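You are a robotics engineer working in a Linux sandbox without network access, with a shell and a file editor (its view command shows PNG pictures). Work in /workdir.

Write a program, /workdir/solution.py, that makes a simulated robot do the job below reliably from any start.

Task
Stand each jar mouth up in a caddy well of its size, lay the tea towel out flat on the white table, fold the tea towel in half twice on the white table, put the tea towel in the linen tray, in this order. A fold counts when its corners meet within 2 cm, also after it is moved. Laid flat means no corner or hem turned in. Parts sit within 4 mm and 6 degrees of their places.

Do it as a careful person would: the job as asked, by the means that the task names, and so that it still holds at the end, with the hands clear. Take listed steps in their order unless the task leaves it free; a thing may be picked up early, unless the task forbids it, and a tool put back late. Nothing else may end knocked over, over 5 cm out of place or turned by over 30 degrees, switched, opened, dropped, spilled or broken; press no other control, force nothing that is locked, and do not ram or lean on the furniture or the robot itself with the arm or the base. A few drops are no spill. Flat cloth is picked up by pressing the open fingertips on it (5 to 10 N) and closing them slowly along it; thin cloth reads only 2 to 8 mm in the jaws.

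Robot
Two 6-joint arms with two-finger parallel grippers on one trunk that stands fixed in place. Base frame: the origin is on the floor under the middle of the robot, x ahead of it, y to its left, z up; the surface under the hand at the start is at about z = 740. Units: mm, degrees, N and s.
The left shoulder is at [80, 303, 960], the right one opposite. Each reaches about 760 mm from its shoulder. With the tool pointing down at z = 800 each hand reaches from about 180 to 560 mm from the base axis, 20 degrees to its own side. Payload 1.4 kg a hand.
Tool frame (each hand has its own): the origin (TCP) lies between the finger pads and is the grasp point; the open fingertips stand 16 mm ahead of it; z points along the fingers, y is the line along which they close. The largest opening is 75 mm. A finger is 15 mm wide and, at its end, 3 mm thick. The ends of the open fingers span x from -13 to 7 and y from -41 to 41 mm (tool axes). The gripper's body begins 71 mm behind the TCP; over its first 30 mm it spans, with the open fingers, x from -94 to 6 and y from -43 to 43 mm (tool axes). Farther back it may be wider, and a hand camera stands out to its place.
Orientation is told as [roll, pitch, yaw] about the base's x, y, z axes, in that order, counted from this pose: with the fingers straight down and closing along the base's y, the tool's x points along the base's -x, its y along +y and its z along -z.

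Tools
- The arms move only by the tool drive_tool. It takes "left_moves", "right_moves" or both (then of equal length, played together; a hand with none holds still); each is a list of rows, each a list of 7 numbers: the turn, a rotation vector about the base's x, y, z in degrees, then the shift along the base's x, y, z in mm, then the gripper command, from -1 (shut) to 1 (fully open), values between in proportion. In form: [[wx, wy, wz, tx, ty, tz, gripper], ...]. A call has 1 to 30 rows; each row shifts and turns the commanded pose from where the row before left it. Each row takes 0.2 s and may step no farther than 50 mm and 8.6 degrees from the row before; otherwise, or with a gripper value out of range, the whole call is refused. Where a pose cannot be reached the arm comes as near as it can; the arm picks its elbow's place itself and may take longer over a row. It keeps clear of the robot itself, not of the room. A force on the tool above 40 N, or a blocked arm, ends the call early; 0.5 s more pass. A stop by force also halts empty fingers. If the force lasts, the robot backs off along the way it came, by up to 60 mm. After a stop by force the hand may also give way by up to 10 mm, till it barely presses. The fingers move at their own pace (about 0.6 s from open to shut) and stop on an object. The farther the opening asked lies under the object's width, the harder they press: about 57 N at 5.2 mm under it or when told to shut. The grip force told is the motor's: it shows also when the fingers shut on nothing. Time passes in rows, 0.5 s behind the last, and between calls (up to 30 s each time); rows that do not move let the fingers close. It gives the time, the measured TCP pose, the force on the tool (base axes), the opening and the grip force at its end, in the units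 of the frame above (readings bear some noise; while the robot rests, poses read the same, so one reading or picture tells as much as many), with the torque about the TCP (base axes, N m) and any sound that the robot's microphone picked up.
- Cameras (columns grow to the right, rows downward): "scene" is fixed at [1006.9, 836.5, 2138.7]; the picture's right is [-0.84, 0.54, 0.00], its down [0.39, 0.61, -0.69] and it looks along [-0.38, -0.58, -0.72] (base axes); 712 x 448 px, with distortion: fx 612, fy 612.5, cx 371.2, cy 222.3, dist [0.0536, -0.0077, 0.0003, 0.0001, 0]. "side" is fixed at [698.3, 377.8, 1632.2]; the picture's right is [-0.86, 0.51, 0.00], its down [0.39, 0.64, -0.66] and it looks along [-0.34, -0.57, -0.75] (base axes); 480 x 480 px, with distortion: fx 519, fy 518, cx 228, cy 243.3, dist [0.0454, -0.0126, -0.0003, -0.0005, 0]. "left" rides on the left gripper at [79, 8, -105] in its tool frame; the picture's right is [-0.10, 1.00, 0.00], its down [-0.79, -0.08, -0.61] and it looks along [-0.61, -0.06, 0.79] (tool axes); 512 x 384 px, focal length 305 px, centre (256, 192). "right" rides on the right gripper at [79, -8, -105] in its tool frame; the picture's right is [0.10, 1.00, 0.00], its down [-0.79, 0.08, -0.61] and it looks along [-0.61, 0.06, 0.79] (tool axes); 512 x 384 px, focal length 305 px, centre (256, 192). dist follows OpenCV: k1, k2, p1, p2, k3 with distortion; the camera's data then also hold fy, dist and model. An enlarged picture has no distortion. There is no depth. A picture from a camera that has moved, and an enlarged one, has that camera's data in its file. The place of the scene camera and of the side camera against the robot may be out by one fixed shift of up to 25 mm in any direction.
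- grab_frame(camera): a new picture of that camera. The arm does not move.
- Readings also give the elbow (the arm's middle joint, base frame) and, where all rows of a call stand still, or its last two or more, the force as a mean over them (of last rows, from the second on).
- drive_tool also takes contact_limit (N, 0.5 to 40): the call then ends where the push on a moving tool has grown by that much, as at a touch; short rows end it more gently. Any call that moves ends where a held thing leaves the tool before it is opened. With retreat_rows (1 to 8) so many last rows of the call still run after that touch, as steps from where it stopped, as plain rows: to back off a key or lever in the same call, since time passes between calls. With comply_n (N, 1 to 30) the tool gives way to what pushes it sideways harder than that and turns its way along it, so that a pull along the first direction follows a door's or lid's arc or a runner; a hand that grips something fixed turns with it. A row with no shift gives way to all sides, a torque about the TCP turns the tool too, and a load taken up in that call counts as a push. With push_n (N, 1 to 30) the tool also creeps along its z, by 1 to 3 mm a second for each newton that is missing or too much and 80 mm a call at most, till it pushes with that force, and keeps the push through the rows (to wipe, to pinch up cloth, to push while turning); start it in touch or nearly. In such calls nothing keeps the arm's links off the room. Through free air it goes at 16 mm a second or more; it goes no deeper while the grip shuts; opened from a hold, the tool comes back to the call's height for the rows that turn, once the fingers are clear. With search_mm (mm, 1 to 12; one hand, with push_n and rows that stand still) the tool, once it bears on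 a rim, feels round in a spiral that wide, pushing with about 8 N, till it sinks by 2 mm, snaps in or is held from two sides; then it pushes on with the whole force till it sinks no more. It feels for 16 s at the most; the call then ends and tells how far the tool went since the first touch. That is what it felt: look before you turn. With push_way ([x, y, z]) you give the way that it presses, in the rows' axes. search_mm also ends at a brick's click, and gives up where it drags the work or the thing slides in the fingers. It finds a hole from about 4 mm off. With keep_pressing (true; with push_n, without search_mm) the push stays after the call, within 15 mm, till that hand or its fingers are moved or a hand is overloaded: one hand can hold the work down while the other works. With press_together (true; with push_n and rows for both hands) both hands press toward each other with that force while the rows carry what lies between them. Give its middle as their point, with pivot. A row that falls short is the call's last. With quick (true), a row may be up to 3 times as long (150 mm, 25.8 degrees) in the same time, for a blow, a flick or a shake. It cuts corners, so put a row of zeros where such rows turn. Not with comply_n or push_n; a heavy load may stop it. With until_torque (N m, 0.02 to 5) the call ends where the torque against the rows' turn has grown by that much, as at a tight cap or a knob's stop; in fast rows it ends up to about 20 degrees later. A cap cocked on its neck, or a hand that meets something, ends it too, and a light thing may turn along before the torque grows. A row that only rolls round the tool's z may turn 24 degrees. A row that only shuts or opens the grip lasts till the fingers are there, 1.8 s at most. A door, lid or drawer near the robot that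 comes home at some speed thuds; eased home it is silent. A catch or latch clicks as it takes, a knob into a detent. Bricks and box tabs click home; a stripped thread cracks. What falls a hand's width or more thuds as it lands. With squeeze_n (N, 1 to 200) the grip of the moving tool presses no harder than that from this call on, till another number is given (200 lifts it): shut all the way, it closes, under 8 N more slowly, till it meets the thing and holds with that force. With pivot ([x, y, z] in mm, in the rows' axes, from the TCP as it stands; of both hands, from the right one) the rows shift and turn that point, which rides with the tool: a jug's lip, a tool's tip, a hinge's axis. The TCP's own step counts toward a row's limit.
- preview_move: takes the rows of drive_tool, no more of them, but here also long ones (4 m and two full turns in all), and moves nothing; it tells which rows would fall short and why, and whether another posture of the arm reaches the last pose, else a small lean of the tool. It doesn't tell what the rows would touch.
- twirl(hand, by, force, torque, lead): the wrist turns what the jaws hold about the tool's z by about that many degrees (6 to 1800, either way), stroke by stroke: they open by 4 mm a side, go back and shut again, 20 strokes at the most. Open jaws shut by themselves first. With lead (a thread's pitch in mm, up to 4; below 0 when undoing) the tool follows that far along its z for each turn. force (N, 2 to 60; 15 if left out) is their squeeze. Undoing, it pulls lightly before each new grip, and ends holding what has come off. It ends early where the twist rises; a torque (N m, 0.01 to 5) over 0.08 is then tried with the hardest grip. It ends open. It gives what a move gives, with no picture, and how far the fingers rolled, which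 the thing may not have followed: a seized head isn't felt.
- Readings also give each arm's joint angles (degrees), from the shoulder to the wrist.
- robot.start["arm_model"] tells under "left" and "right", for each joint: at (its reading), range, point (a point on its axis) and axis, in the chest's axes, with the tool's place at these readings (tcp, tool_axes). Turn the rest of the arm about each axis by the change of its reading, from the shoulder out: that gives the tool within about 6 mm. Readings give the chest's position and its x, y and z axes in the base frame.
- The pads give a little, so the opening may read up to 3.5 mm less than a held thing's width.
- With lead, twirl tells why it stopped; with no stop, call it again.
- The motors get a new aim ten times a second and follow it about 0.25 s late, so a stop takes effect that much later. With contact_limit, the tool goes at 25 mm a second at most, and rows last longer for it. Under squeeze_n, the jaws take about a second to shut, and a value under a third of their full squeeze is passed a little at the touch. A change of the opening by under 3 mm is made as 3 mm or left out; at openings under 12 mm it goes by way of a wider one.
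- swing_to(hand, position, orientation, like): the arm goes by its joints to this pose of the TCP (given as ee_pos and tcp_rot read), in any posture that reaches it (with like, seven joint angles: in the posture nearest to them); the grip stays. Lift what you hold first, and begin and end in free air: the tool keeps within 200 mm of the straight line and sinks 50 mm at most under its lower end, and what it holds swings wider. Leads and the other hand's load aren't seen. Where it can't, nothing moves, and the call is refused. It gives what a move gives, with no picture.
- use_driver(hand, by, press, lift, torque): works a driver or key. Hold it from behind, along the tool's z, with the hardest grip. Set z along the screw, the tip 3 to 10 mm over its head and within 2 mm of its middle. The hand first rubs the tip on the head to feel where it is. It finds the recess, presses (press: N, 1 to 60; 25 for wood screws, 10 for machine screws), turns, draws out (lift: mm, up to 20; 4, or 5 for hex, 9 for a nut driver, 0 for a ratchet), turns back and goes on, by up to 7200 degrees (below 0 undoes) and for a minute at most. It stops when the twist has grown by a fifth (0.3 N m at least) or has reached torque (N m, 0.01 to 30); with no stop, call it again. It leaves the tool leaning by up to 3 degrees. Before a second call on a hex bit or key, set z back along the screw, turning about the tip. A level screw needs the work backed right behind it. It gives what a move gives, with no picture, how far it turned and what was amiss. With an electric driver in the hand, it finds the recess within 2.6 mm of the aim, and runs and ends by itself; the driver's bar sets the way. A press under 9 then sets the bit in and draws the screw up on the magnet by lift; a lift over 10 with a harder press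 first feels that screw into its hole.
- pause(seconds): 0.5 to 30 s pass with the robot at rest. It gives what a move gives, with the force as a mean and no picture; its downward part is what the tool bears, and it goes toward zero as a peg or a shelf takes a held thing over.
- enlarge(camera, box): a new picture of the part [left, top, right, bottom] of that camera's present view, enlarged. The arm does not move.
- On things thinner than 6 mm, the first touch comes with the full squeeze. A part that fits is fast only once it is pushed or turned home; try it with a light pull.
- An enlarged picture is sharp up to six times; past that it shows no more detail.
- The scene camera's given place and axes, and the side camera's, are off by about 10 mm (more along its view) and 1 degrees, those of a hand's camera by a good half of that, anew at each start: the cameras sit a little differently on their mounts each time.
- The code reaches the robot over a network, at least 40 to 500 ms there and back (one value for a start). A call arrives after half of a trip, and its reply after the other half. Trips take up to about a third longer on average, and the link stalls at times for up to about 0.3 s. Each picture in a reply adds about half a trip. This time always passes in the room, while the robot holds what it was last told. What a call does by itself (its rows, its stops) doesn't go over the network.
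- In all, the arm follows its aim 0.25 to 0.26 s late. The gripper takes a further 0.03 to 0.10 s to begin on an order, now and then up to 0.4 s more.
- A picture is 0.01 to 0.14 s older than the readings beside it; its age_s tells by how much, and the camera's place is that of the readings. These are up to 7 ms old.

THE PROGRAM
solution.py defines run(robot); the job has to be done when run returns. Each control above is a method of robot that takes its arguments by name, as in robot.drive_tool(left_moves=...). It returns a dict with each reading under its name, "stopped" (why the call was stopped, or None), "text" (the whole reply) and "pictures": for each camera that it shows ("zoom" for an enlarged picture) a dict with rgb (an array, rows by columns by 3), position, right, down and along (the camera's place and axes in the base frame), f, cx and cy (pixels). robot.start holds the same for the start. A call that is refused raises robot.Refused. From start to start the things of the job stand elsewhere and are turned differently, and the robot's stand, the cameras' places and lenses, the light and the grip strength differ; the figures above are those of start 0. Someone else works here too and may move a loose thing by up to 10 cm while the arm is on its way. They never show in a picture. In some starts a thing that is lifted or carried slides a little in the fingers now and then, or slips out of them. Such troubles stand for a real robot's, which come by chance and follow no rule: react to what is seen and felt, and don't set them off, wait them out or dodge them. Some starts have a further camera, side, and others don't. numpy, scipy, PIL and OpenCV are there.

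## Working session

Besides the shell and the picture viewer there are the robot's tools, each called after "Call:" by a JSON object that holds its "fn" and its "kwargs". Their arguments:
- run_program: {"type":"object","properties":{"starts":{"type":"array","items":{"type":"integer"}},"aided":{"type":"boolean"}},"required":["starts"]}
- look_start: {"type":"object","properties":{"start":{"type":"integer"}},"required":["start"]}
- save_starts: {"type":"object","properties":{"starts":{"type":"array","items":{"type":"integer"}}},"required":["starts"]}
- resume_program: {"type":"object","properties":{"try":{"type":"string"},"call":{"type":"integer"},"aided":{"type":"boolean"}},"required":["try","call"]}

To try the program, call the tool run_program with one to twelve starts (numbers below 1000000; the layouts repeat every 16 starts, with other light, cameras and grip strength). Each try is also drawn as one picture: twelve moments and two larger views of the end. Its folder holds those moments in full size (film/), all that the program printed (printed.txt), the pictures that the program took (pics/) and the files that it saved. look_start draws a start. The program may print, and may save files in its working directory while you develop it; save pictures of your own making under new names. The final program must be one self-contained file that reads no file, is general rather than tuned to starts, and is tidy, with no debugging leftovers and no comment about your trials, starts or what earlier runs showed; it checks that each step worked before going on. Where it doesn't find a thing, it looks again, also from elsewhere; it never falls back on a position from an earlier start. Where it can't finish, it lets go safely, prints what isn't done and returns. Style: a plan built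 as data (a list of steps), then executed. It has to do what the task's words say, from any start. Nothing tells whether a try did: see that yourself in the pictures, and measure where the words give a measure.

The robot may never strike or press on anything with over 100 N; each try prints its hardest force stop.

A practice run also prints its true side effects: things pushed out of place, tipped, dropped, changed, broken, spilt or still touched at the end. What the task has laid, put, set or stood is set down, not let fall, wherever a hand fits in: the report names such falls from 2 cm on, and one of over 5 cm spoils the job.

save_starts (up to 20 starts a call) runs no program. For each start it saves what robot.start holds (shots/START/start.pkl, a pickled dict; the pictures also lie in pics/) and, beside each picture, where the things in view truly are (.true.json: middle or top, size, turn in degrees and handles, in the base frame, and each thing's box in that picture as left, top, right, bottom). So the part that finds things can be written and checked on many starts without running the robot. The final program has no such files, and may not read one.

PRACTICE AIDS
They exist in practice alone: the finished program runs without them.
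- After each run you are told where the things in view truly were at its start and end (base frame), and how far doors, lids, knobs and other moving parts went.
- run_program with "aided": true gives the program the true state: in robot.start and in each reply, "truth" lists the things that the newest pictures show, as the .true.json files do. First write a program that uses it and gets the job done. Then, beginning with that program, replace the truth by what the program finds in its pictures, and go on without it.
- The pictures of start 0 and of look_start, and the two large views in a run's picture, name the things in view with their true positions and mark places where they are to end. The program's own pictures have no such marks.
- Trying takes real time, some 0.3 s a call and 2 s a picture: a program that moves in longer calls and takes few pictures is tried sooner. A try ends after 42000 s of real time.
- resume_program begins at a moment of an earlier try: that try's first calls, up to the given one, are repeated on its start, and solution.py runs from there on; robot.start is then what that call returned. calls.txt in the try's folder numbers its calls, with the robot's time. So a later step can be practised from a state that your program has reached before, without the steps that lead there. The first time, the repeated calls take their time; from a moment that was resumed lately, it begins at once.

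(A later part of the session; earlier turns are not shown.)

```bash
cd /workdir; python3 -c "
import cv2,numpy as np
a=[cv2.imread('runs/097_start86/pics/%s.png'%n) for n in ('324_zoom','347_right','370_zoom')]
print([x.shape for x in a])
h=max(x.shape[0] for x in a)
cv2.imwrite('view/a.png',np.hstack([cv2.resize(x,None,fx=520/x.shape[0],fy=520/x.shape[0]) for x in a]))"
```

```text
< truncated lines 87-100 >
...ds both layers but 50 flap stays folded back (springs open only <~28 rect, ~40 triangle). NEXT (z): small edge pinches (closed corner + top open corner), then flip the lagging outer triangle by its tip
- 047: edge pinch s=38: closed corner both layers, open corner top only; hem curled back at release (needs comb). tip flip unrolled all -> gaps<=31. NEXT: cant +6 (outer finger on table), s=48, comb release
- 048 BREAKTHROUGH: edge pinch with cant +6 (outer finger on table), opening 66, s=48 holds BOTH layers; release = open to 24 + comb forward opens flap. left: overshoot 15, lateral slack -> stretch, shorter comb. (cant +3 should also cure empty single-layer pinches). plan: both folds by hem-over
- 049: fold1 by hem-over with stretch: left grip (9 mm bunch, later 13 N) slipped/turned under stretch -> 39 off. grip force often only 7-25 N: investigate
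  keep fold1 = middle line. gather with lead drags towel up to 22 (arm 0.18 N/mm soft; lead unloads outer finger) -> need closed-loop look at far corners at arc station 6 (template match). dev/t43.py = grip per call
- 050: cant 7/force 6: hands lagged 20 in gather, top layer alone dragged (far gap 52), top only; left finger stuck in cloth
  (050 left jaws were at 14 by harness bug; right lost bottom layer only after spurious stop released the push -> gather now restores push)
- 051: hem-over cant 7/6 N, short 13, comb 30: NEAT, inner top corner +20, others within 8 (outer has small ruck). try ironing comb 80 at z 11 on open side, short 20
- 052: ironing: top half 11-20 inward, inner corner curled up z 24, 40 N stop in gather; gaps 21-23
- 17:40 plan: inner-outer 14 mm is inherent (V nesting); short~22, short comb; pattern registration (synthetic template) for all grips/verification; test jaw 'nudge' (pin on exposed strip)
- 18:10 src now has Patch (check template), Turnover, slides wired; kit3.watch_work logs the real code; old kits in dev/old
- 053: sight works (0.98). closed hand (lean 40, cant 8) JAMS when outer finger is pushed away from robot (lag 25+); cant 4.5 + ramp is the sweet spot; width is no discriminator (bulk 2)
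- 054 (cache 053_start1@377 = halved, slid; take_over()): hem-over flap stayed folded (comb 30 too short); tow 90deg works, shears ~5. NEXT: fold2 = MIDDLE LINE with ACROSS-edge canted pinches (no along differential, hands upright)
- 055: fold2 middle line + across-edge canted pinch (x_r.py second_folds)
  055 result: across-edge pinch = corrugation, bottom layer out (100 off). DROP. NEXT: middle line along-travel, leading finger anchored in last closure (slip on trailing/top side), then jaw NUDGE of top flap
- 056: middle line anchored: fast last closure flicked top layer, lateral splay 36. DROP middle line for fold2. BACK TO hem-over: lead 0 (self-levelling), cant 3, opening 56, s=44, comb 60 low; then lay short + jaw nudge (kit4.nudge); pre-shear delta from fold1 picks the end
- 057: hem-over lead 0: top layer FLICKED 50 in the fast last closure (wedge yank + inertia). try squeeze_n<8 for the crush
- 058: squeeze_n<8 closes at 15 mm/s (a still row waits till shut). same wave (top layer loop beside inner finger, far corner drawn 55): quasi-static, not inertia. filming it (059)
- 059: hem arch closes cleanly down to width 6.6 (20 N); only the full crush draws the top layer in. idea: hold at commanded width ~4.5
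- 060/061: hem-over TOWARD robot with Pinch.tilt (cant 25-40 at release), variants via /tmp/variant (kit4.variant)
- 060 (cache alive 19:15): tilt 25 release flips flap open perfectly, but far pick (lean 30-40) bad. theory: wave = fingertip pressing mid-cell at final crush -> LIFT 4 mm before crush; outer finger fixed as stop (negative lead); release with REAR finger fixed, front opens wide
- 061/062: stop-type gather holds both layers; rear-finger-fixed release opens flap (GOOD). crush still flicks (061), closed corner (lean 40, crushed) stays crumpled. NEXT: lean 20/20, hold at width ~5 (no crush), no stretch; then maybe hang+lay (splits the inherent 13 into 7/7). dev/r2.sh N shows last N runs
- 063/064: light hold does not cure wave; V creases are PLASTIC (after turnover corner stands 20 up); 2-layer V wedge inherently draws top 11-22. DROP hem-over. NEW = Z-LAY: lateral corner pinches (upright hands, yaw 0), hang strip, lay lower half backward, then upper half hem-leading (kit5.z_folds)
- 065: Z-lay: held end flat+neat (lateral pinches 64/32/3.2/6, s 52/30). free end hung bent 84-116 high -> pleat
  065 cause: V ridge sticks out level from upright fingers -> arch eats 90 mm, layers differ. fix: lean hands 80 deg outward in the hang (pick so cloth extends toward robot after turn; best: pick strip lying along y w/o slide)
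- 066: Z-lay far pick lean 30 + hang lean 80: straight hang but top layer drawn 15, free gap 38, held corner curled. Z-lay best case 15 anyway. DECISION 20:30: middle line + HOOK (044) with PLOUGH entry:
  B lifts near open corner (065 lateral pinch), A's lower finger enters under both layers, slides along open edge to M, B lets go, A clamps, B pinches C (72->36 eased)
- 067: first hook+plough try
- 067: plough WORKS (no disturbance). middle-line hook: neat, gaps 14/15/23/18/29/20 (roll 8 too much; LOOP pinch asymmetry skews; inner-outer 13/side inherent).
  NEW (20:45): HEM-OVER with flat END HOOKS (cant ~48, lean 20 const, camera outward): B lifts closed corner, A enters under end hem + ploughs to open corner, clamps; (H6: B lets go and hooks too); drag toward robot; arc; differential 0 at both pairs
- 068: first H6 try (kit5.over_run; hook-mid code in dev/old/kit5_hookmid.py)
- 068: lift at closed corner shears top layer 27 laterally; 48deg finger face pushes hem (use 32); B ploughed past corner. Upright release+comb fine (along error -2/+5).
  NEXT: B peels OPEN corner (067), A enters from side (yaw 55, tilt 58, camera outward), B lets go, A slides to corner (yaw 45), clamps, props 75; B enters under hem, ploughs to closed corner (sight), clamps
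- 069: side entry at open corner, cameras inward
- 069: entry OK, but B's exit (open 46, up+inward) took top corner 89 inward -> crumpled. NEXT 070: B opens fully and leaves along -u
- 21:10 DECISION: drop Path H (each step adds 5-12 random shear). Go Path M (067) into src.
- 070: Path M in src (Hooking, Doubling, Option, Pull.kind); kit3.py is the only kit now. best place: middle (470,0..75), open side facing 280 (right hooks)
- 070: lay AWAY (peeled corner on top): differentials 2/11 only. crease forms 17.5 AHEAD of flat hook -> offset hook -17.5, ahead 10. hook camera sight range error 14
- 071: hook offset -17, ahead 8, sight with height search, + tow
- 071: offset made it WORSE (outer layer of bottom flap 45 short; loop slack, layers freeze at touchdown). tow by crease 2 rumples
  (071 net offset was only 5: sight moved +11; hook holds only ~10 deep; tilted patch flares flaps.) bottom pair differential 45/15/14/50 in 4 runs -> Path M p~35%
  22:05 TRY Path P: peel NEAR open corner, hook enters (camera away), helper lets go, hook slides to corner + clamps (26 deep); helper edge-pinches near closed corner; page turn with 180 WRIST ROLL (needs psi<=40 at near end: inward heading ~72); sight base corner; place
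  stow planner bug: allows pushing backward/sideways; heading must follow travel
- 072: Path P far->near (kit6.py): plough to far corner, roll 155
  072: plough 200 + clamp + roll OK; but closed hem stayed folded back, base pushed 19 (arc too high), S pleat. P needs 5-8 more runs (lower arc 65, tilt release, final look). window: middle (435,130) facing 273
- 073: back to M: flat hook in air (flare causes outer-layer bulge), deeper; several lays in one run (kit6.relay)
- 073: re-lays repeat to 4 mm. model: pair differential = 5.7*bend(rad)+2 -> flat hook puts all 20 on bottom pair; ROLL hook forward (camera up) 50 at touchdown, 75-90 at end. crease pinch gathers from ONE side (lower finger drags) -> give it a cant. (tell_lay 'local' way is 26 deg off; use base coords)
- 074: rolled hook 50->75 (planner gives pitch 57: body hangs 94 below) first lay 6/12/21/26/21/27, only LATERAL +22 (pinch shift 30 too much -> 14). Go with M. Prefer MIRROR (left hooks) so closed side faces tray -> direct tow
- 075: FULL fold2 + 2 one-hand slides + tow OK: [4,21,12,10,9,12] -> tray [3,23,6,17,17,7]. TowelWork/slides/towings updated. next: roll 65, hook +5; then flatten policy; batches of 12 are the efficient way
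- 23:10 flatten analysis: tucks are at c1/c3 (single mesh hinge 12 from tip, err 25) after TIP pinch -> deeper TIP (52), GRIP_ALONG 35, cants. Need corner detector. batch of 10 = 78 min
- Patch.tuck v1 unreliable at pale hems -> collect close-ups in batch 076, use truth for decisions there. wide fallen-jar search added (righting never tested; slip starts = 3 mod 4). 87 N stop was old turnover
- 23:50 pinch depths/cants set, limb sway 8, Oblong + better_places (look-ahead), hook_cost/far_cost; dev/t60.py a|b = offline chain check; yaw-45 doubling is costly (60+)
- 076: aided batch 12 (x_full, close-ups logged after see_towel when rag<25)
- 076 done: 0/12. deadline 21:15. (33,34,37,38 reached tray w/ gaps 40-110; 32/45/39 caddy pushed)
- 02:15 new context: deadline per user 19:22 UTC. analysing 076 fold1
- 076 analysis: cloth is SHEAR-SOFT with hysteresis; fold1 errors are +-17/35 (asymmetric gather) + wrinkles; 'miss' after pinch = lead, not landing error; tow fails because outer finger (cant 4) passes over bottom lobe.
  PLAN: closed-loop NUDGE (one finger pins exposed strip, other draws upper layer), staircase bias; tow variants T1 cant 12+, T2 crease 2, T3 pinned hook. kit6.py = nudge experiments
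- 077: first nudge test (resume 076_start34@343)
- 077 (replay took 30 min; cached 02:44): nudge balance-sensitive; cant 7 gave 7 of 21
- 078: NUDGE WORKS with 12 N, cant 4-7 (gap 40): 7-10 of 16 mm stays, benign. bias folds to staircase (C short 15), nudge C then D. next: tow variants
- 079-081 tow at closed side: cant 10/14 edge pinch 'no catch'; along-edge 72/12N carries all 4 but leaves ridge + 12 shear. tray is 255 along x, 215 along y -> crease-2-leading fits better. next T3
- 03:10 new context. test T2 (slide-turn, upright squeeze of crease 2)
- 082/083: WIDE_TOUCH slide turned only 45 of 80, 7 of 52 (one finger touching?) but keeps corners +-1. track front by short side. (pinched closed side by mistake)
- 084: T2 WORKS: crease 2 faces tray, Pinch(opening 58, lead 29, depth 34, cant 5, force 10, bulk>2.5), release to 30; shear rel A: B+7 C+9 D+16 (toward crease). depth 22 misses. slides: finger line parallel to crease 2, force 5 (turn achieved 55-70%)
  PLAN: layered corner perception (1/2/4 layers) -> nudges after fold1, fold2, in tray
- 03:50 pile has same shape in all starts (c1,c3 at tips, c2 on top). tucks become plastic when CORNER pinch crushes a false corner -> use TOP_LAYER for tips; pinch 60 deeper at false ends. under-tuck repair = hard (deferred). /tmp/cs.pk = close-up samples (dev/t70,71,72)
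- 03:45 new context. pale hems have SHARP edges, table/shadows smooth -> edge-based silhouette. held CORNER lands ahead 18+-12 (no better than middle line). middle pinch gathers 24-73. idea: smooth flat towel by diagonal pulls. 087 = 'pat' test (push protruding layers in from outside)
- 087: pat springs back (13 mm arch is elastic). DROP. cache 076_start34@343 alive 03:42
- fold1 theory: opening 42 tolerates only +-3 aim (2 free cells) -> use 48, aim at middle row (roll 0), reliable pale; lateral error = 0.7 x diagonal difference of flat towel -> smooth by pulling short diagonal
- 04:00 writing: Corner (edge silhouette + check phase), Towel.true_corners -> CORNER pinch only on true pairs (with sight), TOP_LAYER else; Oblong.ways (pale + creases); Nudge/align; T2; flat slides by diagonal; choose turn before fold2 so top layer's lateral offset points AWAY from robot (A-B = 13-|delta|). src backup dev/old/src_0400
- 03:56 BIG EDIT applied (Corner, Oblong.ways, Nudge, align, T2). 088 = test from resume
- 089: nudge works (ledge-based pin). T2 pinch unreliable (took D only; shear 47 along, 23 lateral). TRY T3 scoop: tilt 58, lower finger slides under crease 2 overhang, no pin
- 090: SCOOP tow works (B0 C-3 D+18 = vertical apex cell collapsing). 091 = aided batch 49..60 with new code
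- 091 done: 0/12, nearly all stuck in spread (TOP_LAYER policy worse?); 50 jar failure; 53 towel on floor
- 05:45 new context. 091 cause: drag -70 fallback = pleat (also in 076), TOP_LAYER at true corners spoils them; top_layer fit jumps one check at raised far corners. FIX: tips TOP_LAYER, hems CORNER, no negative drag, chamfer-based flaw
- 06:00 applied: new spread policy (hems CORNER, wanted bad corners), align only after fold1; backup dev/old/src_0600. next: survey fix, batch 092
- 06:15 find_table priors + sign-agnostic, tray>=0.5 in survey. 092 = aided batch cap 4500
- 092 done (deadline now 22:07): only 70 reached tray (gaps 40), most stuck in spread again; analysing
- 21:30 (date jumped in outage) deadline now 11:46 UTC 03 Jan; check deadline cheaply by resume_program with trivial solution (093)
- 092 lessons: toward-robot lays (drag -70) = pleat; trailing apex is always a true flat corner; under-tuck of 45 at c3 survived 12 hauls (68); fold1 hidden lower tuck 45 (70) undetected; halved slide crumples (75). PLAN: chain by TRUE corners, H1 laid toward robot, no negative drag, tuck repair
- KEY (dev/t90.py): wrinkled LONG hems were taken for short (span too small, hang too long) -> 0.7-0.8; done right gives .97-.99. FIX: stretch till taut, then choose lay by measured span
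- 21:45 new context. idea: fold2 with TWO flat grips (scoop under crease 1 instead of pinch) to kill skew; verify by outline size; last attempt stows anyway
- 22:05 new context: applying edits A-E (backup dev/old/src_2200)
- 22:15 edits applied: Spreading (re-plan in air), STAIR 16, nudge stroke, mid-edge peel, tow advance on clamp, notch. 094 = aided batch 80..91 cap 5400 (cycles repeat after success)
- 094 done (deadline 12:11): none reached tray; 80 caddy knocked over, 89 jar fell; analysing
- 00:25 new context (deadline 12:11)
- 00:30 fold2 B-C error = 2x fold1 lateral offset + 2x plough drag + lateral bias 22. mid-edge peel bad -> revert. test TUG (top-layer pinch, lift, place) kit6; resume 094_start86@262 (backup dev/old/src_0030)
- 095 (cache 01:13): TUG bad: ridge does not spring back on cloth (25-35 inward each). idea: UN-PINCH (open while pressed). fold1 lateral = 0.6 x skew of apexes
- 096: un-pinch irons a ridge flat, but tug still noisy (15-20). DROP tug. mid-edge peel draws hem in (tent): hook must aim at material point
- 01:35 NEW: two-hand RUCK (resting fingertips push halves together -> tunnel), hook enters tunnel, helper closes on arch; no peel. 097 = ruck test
[(384, 512, 3), (384, 512, 3), (384, 512, 3)]
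```

View /workdir/view/a.png

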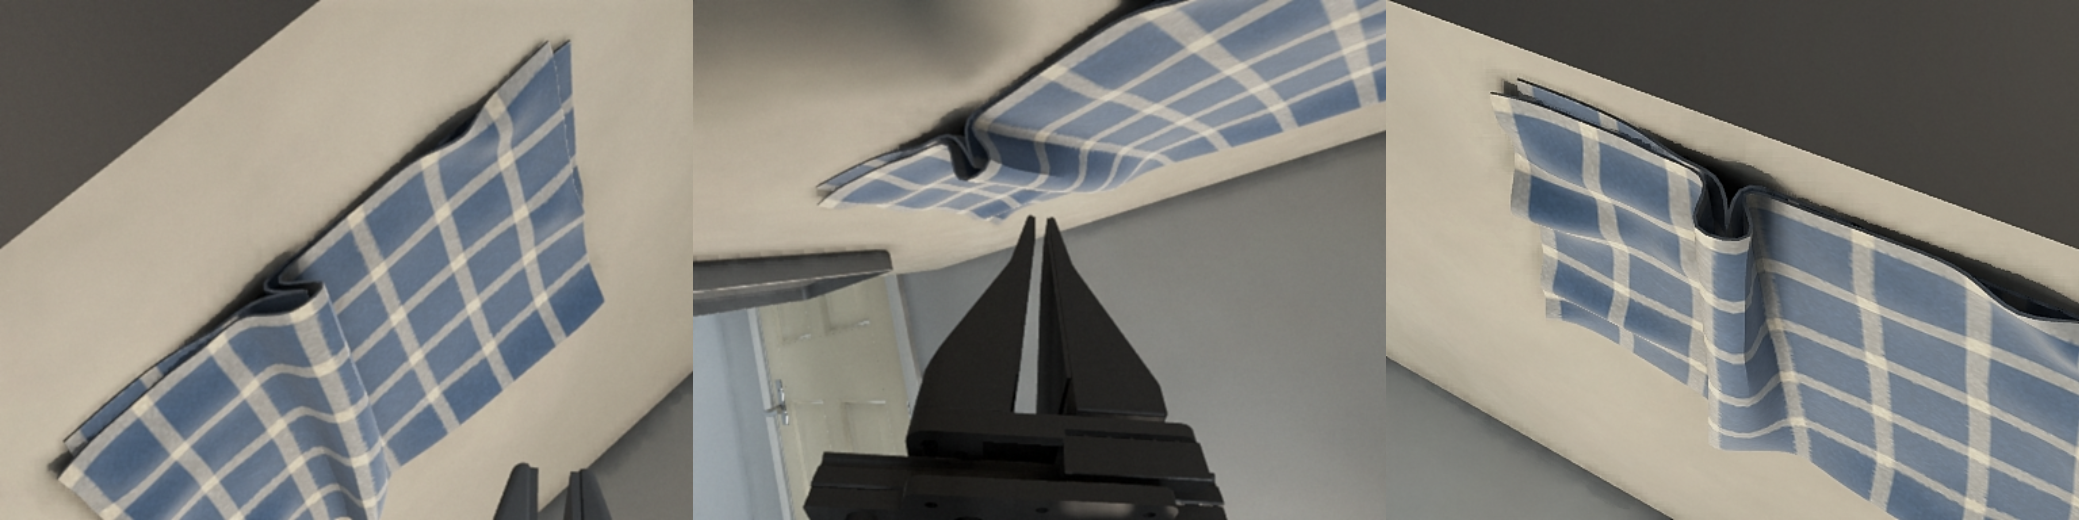

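```bash
cd /workdir; cat dev/kit3.py; cat src/20_rig.py
```

```text
def towel_truth(st,robot):
    t=robot.known['tea towel']; f=truth_map(st,robot)
    return np.array([f(c) for c in t['own_corners']])
def draw_towel(st,tw,name,true=None,haul=None):
    g=Grid(tw.middle,280,1.25); im=np.dstack([g.merge(tw.views,CLOTH_Z,lambda c:c[...,k]) for k in (2,1,0)])
    im=np.ascontiguousarray(np.clip(im*1.1,0,255).astype(np.uint8)); P=lambda p:tuple(g.to_cells(p).round().astype(int).tolist())
    for p in tw.outline: cv2.circle(im,P(p),0,(0,255,255),1)
    for a,b,al in [(h.start,h.end,h.alignment) for h in tw.hems()]:
        cv2.line(im,P(a),P(b),(0,200,0) if al>.4 else (0,0,255),1); cv2.putText(im,'%.0f %.2f'%(norm(b-a),al),P((a+b)/2-left_of(unit(b-a))*25-[40,0,0]),0,.45,(0,0,0),1)
    if true is not None:
        for k,c in enumerate(true): cv2.circle(im,P(c),3,(255,0,255),-1); cv2.putText(im,'%d:%.0f'%(k,c[2]-740),P(c),0,.45,(255,0,255),1)
    if haul:
        for p in haul.pulls.values(): u=heading(p.outward[0])*p.kind.opening/2; s=p.track[0]+p.kind.lead*heading(p.outward[0]); cv2.line(im,P(s-u),P(s+u),(0,100,255),3); cv2.line(im,P(p.track[0]),P(p.track[-1]),(0,100,255),1)
    cv2.putText(im,name[:-4],(3,14),0,.5,(0,0,220),1); cv2.imwrite(name,im)
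def kind_name(k): return next((n for n,v in globals().items() if isinstance(v,Pinch) and (v.strictness>20 and k.strictness or v.opening,v.lead,v.drop,v.force)==(k.strictness if v.strictness>20 else k.opening,k.lead,k.drop,k.force)),'?').replace('_PINCH','')
def show_haul(h):
    return '%s %s c%.1f gap%.0f turn%.0f '%(type(h).__name__,kind_name(h.pulls[h.arms[0]].kind),h.cost,min(h.mutual_gap,999),h.turn/DEG)+' '.join('%s %s>%s'%(p.arm.name[0],p.track[0,:2].astype(int),p.track[-1,:2].astype(int)) for p in h.pulls.values())
def restore(robot,path):
    import types
    m=types.ModuleType('sol'); sys.modules['sol']=m; m.__dict__.update({k:v for k,v in globals().items() if isinstance(v,type)})
    st,known=pickle.load(open(path,'rb')); st.rig.robot=robot; robot.known={**known,**robot.known}; return st
def take_over(robot,path):
    st=restore(robot,path)
    for a in st.arms: a.take(robot.start); a.opening=a.width; st.rig.resync(a)
    return st
FILM=[]; CORNERS=[]
def film(st,around,cams,label='',name='film1.png',cols=5):
    for c in cams:
        v=st.look(st.cameras[c.strip('!')]) if c.endswith('!') else st.look(st.cameras[c],around) if c in st.cameras else None
        im=np.zeros((234,312,3),np.uint8)
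        if v:
            x=v.rgb[0:255,86:426] if c.endswith('!') else v.rgb; k=min(312/x.shape[1],234/x.shape[0]); x=cv2.resize(x,None,fx=k,fy=k,interpolation=cv2.INTER_AREA)[:234,:312]; im[:x.shape[0],:x.shape[1]]=x[...,::-1]
        cv2.putText(im,f'{label} {c}',(3,14),0,.5,(0,0,220),1); FILM.append(im)
    r=FILM+[0*FILM[0]]*(-len(FILM)%cols); cv2.imwrite(name,np.vstack([np.hstack(r[i:i+cols]) for i in range(0,len(r),cols)]))
def local(c,way): return ((c-c.mean(0))@np.array([way,left_of(way),UP]).T).round().astype(int).tolist()
def gaps(c):
    d=norm(c[:,None]-c); return [int(round(d[i,j])) for i,j in ((0,1),(3,2),(0,3),(1,2),(0,2),(1,3))]
def state(st):
    if not SPY.truth: return ()
    c=towel_truth(st,SPY); return (c-[0,0,740]).round().astype(int).tolist(),gaps(c)
def grips(h): return [(a.name[0],a.width,round(a.grip_force)) for a in h.arms]
def variant():
    n=int(open('/tmp/variant').read()); open('/tmp/variant','w').write(str(n+1)); say('VARIANT',n); return n
def watch_work(st,filming=True):
    """logging around the real code"""
    def seen(tw,*a,**k):
        tw.tag='t%03d'%SPY.n; c=towel_truth(st,SPY) if SPY.truth else None; draw_towel(st,tw,tw.tag+'.png',c); st.last_towel=tw
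        r=tw.tag,'area %.2f seen %.2f rag %.0f'%(tw.area/TOWEL_AREA,tw.share_seen,tw.raggedness),'sides',side_lengths(tw.corners).round()
        if SPY.truth: r+=('true',gaps(c),(c[:,2]-740).round(),'err',norm(tw.corners[:,None,:2]-c[:,:2]).min(0).round(),SPY.known['tea towel'].get('lies_open'))
        lite=Towel.__new__(Towel); lite.__dict__.update({k:v for k,v in tw.__dict__.items() if k in('outline','area','points','middle','footprint','corners')}); lite.stored_hems=tw.hems(); st.lite=lite
        save(st,tw.tag)
        return r
    trace('see_towel',seen)
    def sighted(s,h,arm):
        mark=h.pulls[arm].mark; t=''
        if not mark: return ...
        if SPY.truth: c=towel_truth(st,SPY); t=((c[np.argsort(norm(c-mark.corner))[:2]]-mark.corner)@mark.hems.T).round().tolist()
        return arm.name,(mark.hems@s).round(1),'true corners',t
    trace('sight',sighted,Haul)
    def shot(h,label,cams):
        if filming and not isinstance(h,(Slide,Nudge)) and (filming!='folds' or h.pulls[h.arms[0]].kind.strictness>3): film(st,surroundings(at_height(np.mean([p.track[-1] for p in h.pulls.values()],0),TABLE_Z),190),cams,label)
    miss=lambda h,arms,k:[(a.tip-a.tip_at(h.posture(a,k))).round().astype(int).tolist() for a in arms]
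    trace('pinch',lambda r,h,arms:(shot(h,'shut',[arms[0].name+'!']),miss(h,arms,1),grips(h),*state(st))[1:],Haul)
    trace('clamp',lambda r,h,*a:(grips(h),*state(st)),Haul)
    trace('stretch',lambda r,h,a,b:('span %.0f'%h.span(b),'top %.0f'%(h.arms[0].tip_at(h.paths[h.arms[0]][b])[2]-740),'planned %.0f'%norm(np.subtract(*[p.track[-1] for p in h.pulls.values()])),grips(h)),Spreading)
    trace('carry',lambda r,h:(miss(h,h.arms,-2),grips(h),*state(st)),Haul)
    def wrap_run(C):
        old=C.run
        def run(h,towel):
            say('HAUL',show_haul(h))
            if getattr(towel,'tag',0) and C is not Hooking: draw_towel(st,towel,towel.tag+'.png',towel_truth(st,SPY) if SPY.truth else None,h)
            try: old(h,towel)
            except Trouble as e: say('haul TROUBLE',e); raise
            shot(h,'free',[h.arms[0].name+'!'] if C is Hooking else ['scene'])
            if SPY.truth:
                way=unit(at_height(h.pulls[h.arms[-1]].sweep,0.)+1e-6); c=towel_truth(st,SPY); say('done',*state(st),grips(h) if C is Hooking else '',('local',local(c,way)) if np.ptp(c,axis=0).max()<80 else '')
        C.run=run
    for C in (Haul,Slide,Nudge,Towing,Hooking,Doubling): wrap_run(C)
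    def drawn(K,top,label):
        p,H=K.patch.corner,K.patch.hems; Z=1.5; N=int(101*Z); v=K.view
        im=np.ascontiguousarray(sample(v.rgb,v.project(p+square(np.arange(N)/Z-30)@H),0)[...,::-1]); P=lambda q:tuple(((K.patch.own(q)+30)*Z).round().astype(int).tolist())
        M=np.zeros((N,N),np.uint8); q=((K.patch.own(K.points)+30)*Z).round().astype(int).clip(0,N-1); M[q[:,1],q[:,0]]=1
        cv2.drawContours(im,cv2.findContours(M,cv2.RETR_EXTERNAL,cv2.CHAIN_APPROX_NONE)[0],-1,(0,255,255),1)
        for h in top.hems: cv2.line(im,P(top.corner),P(top.corner+25*h),(0,0,255),1)
        t=''
        if SPY.truth:
            c=towel_truth(st,SPY); near=[k for k in np.argsort(c[:,2]) if norm(c[k]-p)<70]
            for k in near: cv2.circle(im,P(c[k]),2,(255,0,255),-1)
            t=' '.join('c%d%s'%(k,K.patch.own(c[k]).round().astype(int).tolist()) for k in near)
        cv2.putText(im,'%d %s'%(SPY.n,label),(2,11),0,.4,(0,0,220),1); CORNERS.append(im)
        r=CORNERS+[0*im]*(-len(CORNERS)%10); cv2.imwrite('corners.png',np.vstack([np.hstack(r[i:i+10]) for i in range(0,len(r),10)]))
        return '%s at %s top %s true %s'%(label,p[:2].round(),K.patch.own(top.corner).round(),t)
    trace('single_layer',lambda r,K:drawn(K,r[0],'f%.1f'%r[1]),Corner)
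    gen=Corner.ledges; Corner.ledges=lambda K:list(gen(K))
    trace('ledges',lambda r,K:drawn(K,r[0].top,'%.0f@%d %.0f@%d n%.0f'%(r[0].width,r[0].place,r[1].width,r[1].place,K.notch)),Corner)
    trace('send',lambda r,*a,**k:r and r[:150] or ...,Rig)
# ------------------------------------------------------------------------------------------ motion

ROW_SHIFT, ROW_TURN, ROWS_PER_CALL = 48.0, 8.3 * DEG, 30


def row_lengths(arm, joints):
    """The length of each step of a joint path, in rows at full speed."""
    position, tool = arm.forward(joints)
    turn = norm(to_rotvec(tool[1:] @ np.swapaxes(tool[:-1], 1, 2)))
    swing = abs(np.diff(joints, axis=0)).max(axis=1) / 1.3
    return np.maximum(norm(np.diff(position, axis=0)) / ROW_SHIFT, np.maximum(turn, swing) / ROW_TURN)


def resample(values, stations, wanted):
    return np.stack([np.interp(wanted, stations, column) for column in np.transpose(values)], axis=1)


class Rig:
    """Moves the two arms along joint paths, making up for the friction of their soft joints."""

    def __init__(self, robot):
        self.robot = robot
        self.arms = [Arm(name, robot.start) for name in ("left", "right")]

    def other(self, arm):
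        return self.arms[arm is self.arms[0]]

    def call(self, control, **arguments):
        try:
            reply = getattr(self.robot, control)(**arguments)
        except self.robot.Refused as refusal:
            raise Trouble(f"{control} was refused: {refusal}") from refusal
        if "left_ee_pos" in reply:
            for arm in self.arms:
                arm.take(reply)
        return reply

    def send(self, aims, openings=None, **options):
        """Commands, for each arm, a series of joint aims (as read), one row each, and perhaps of openings.

        Returns why the arms did not get through it, if they did not.
        """
        series = {}
        for arm, joints in aims.items():
            jaws = np.full(len(joints), arm.opening) if openings is None else openings
            series[arm] = np.column_stack([[arm.aim, *np.clip(joints, JOINT_LOW, JOINT_HIGH)], [jaws[0], *jaws]])
        while True:
            lengths = np.max([row_lengths(arm, s[:, :6]) for arm, s in series.items()], axis=0)
            if lengths.max() <= 1:
                break
            steps = np.hstack([0] + [i + np.arange(1, n + 1) / n for i, n in enumerate(lengths // 1 + 1)])
            series = {arm: resample(s, np.arange(len(s)), steps) for arm, s in series.items()}
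        for first in range(0, len(lengths), ROWS_PER_CALL):
            parts = {arm: s[first:first + ROWS_PER_CALL + 1] for arm, s in series.items()}
            reply = self.call("drive_tool", **options, **{arm.name + "_moves": self.rows(arm, part) for arm, part in parts.items()})
            for arm, part in parts.items():
                arm.aim, arm.opening = part[-1, :6], part[-1, 6]
            fault = reply["stopped"] or next((key for key in reply if "out of reach" in key), None)
            if fault:
                for arm in self.arms:
                    self.resync(arm)
                if "left the tool" in fault:
                    raise Slip("something slipped from the fingers")
                return fault
        return None

    @staticmethod
    def rows(arm, series):
        position, tool = arm.forward(series[:, :6])
        turns = to_rotvec(tool[1:] @ np.swapaxes(tool[:-1], 1, 2)) / DEG
        grips = np.clip(2 * series[1:, 6] / FULL_OPENING - 1, -1, 1)
        return np.column_stack([turns, np.diff(position, axis=0), grips]).tolist()

    def follow(self, paths, speed=1.0, press=0.0, rest=1, sliding=False, opening=None):
        """Runs equally long joint paths together; `press` is a downward force and `opening` that of the jaws at their end."""
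        paths = {arm: np.vstack([arm.joints, path]) for arm, path in paths.items()}
        lengths = np.max([row_lengths(arm, path) for arm, path in paths.items()], axis=0)
        stations = np.concatenate([[0], np.cumsum(lengths + 1e-6)])
        pace = np.concatenate([[0.6], np.ones(int(stations[-1] / (0.92 * speed))), [0.55, 0.2]])
        wanted = stations[-1] * np.cumsum(pace) / pace.sum()
        aims, steady = {}, {}
        for arm, path in paths.items():
            joints = resample(path, stations, wanted)
            senses = self.senses(path[0], joints, arm.sense)
            aim = arm.to_read(joints, senses) + senses * arm.dead_band(joints)
            torque = arm.jacobian(joints[-1], arm.forward(joints[-1])[0])[2] * -press / 1000
            aims[arm] = np.vstack([aim + sliding * torque / STIFFNESS] + [aim[-1] + torque / STIFFNESS] * rest)
            arm.sense = senses[-1]
            steady[arm] = (joints[-1] - joints[max(len(joints) - 6, 0)]) * arm.sense > 3 * DEG
        shares = np.pad(wanted / wanted[-1], (1, rest), constant_values=(0, 1))[:-1]
        fault = self.send(aims, opening and arm.opening + shares * (opening - arm.opening))
        if fault and any(norm(arm.tip - arm.tip_at(path[-1])) > 35 for arm, path in paths.items()):
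            raise Trouble(f"a move fell short: {fault}")
        if not (press or fault):
            for arm, moved in steady.items():
                ratio = (arm.aim - arm.read) * arm.sense / arm.dead_band(arm.read)
                arm.friction[moved] *= np.clip(ratio[moved], 0.6, 1.6) ** 0.2

    @staticmethod
    def senses(start, joints, sense):
        """The direction in which each joint is travelling at each point of a path."""
        farthest, senses = start, []
        for q in joints:
            sense = np.where(abs(q - farthest) > 0.08 * DEG, np.sign(q - farthest), sense)
            farthest = np.where((q - farthest) * sense > 0, q, farthest)
            senses.append(sense)
        return np.array(senses)

    def settle(self, goals, within=1.0, point=FINGERTIP, tries=4):
        """Nudges sticking joints till a point on each tool is that near to where it should be."""
        for _ in range(tries):
            aims = {}
            for arm, goal in goals.items():
                (position, tool), (wanted, axes) = arm.pose, arm.forward(goal)
                error = goal - arm.joints
                near = norm(position + tool @ point - wanted - axes @ point) < within
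                if near and abs(error).max() < within * 0.8 * DEG:
                    continue
                moving = abs(error) > 0.07 * DEG
                sense = np.where(moving, np.sign(error), arm.sense)
                reversal = (sense - arm.sense) * (0.85 * arm.dead_band(goal) + GEAR_PLAY)
                aims[arm] = [arm.aim + moving * error + reversal] * 2
                arm.sense = sense
            if not aims:
                return
            self.send(aims)

    def set_jaws(self, openings, **options):
        for arm, opening in openings.items():
            arm.opening = opening
        self.send({arm: [arm.aim] * 2 for arm in openings}, **options)

    def resync(self, arm):
        """Makes the command known again after a call that has shifted it by itself."""
        position, tool = arm.forward(arm.read)
        angles = Rotation.from_matrix(tool @ attitude(0, 0).T).as_euler("xyz", degrees=True)
        arm.aim, arm.sense = arm.read.copy(), np.zeros(6)
        with suppress(Trouble):
            self.call("swing_to", hand=arm.name, position=position.tolist(), orientation=angles.tolist(), like=arm.angles)

    def wait(self, seconds):
        self.call("pause", seconds=seconds)
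```

```bash
cd /workdir; python3 -c "
import cv2,numpy as np
a=[cv2.imread('runs/097_start86/pics/%s.png'%n) for n in ('322_zoom','345_zoom','367_zoom')]
print([x.shape for x in a])
cv2.imwrite('view/a.png',np.hstack([cv2.resize(x,None,fx=420/x.shape[0],fy=420/x.shape[0]) for x in a]))"
```

```text
[(449, 712, 3), (449, 712, 3), (449, 712, 3)]
```

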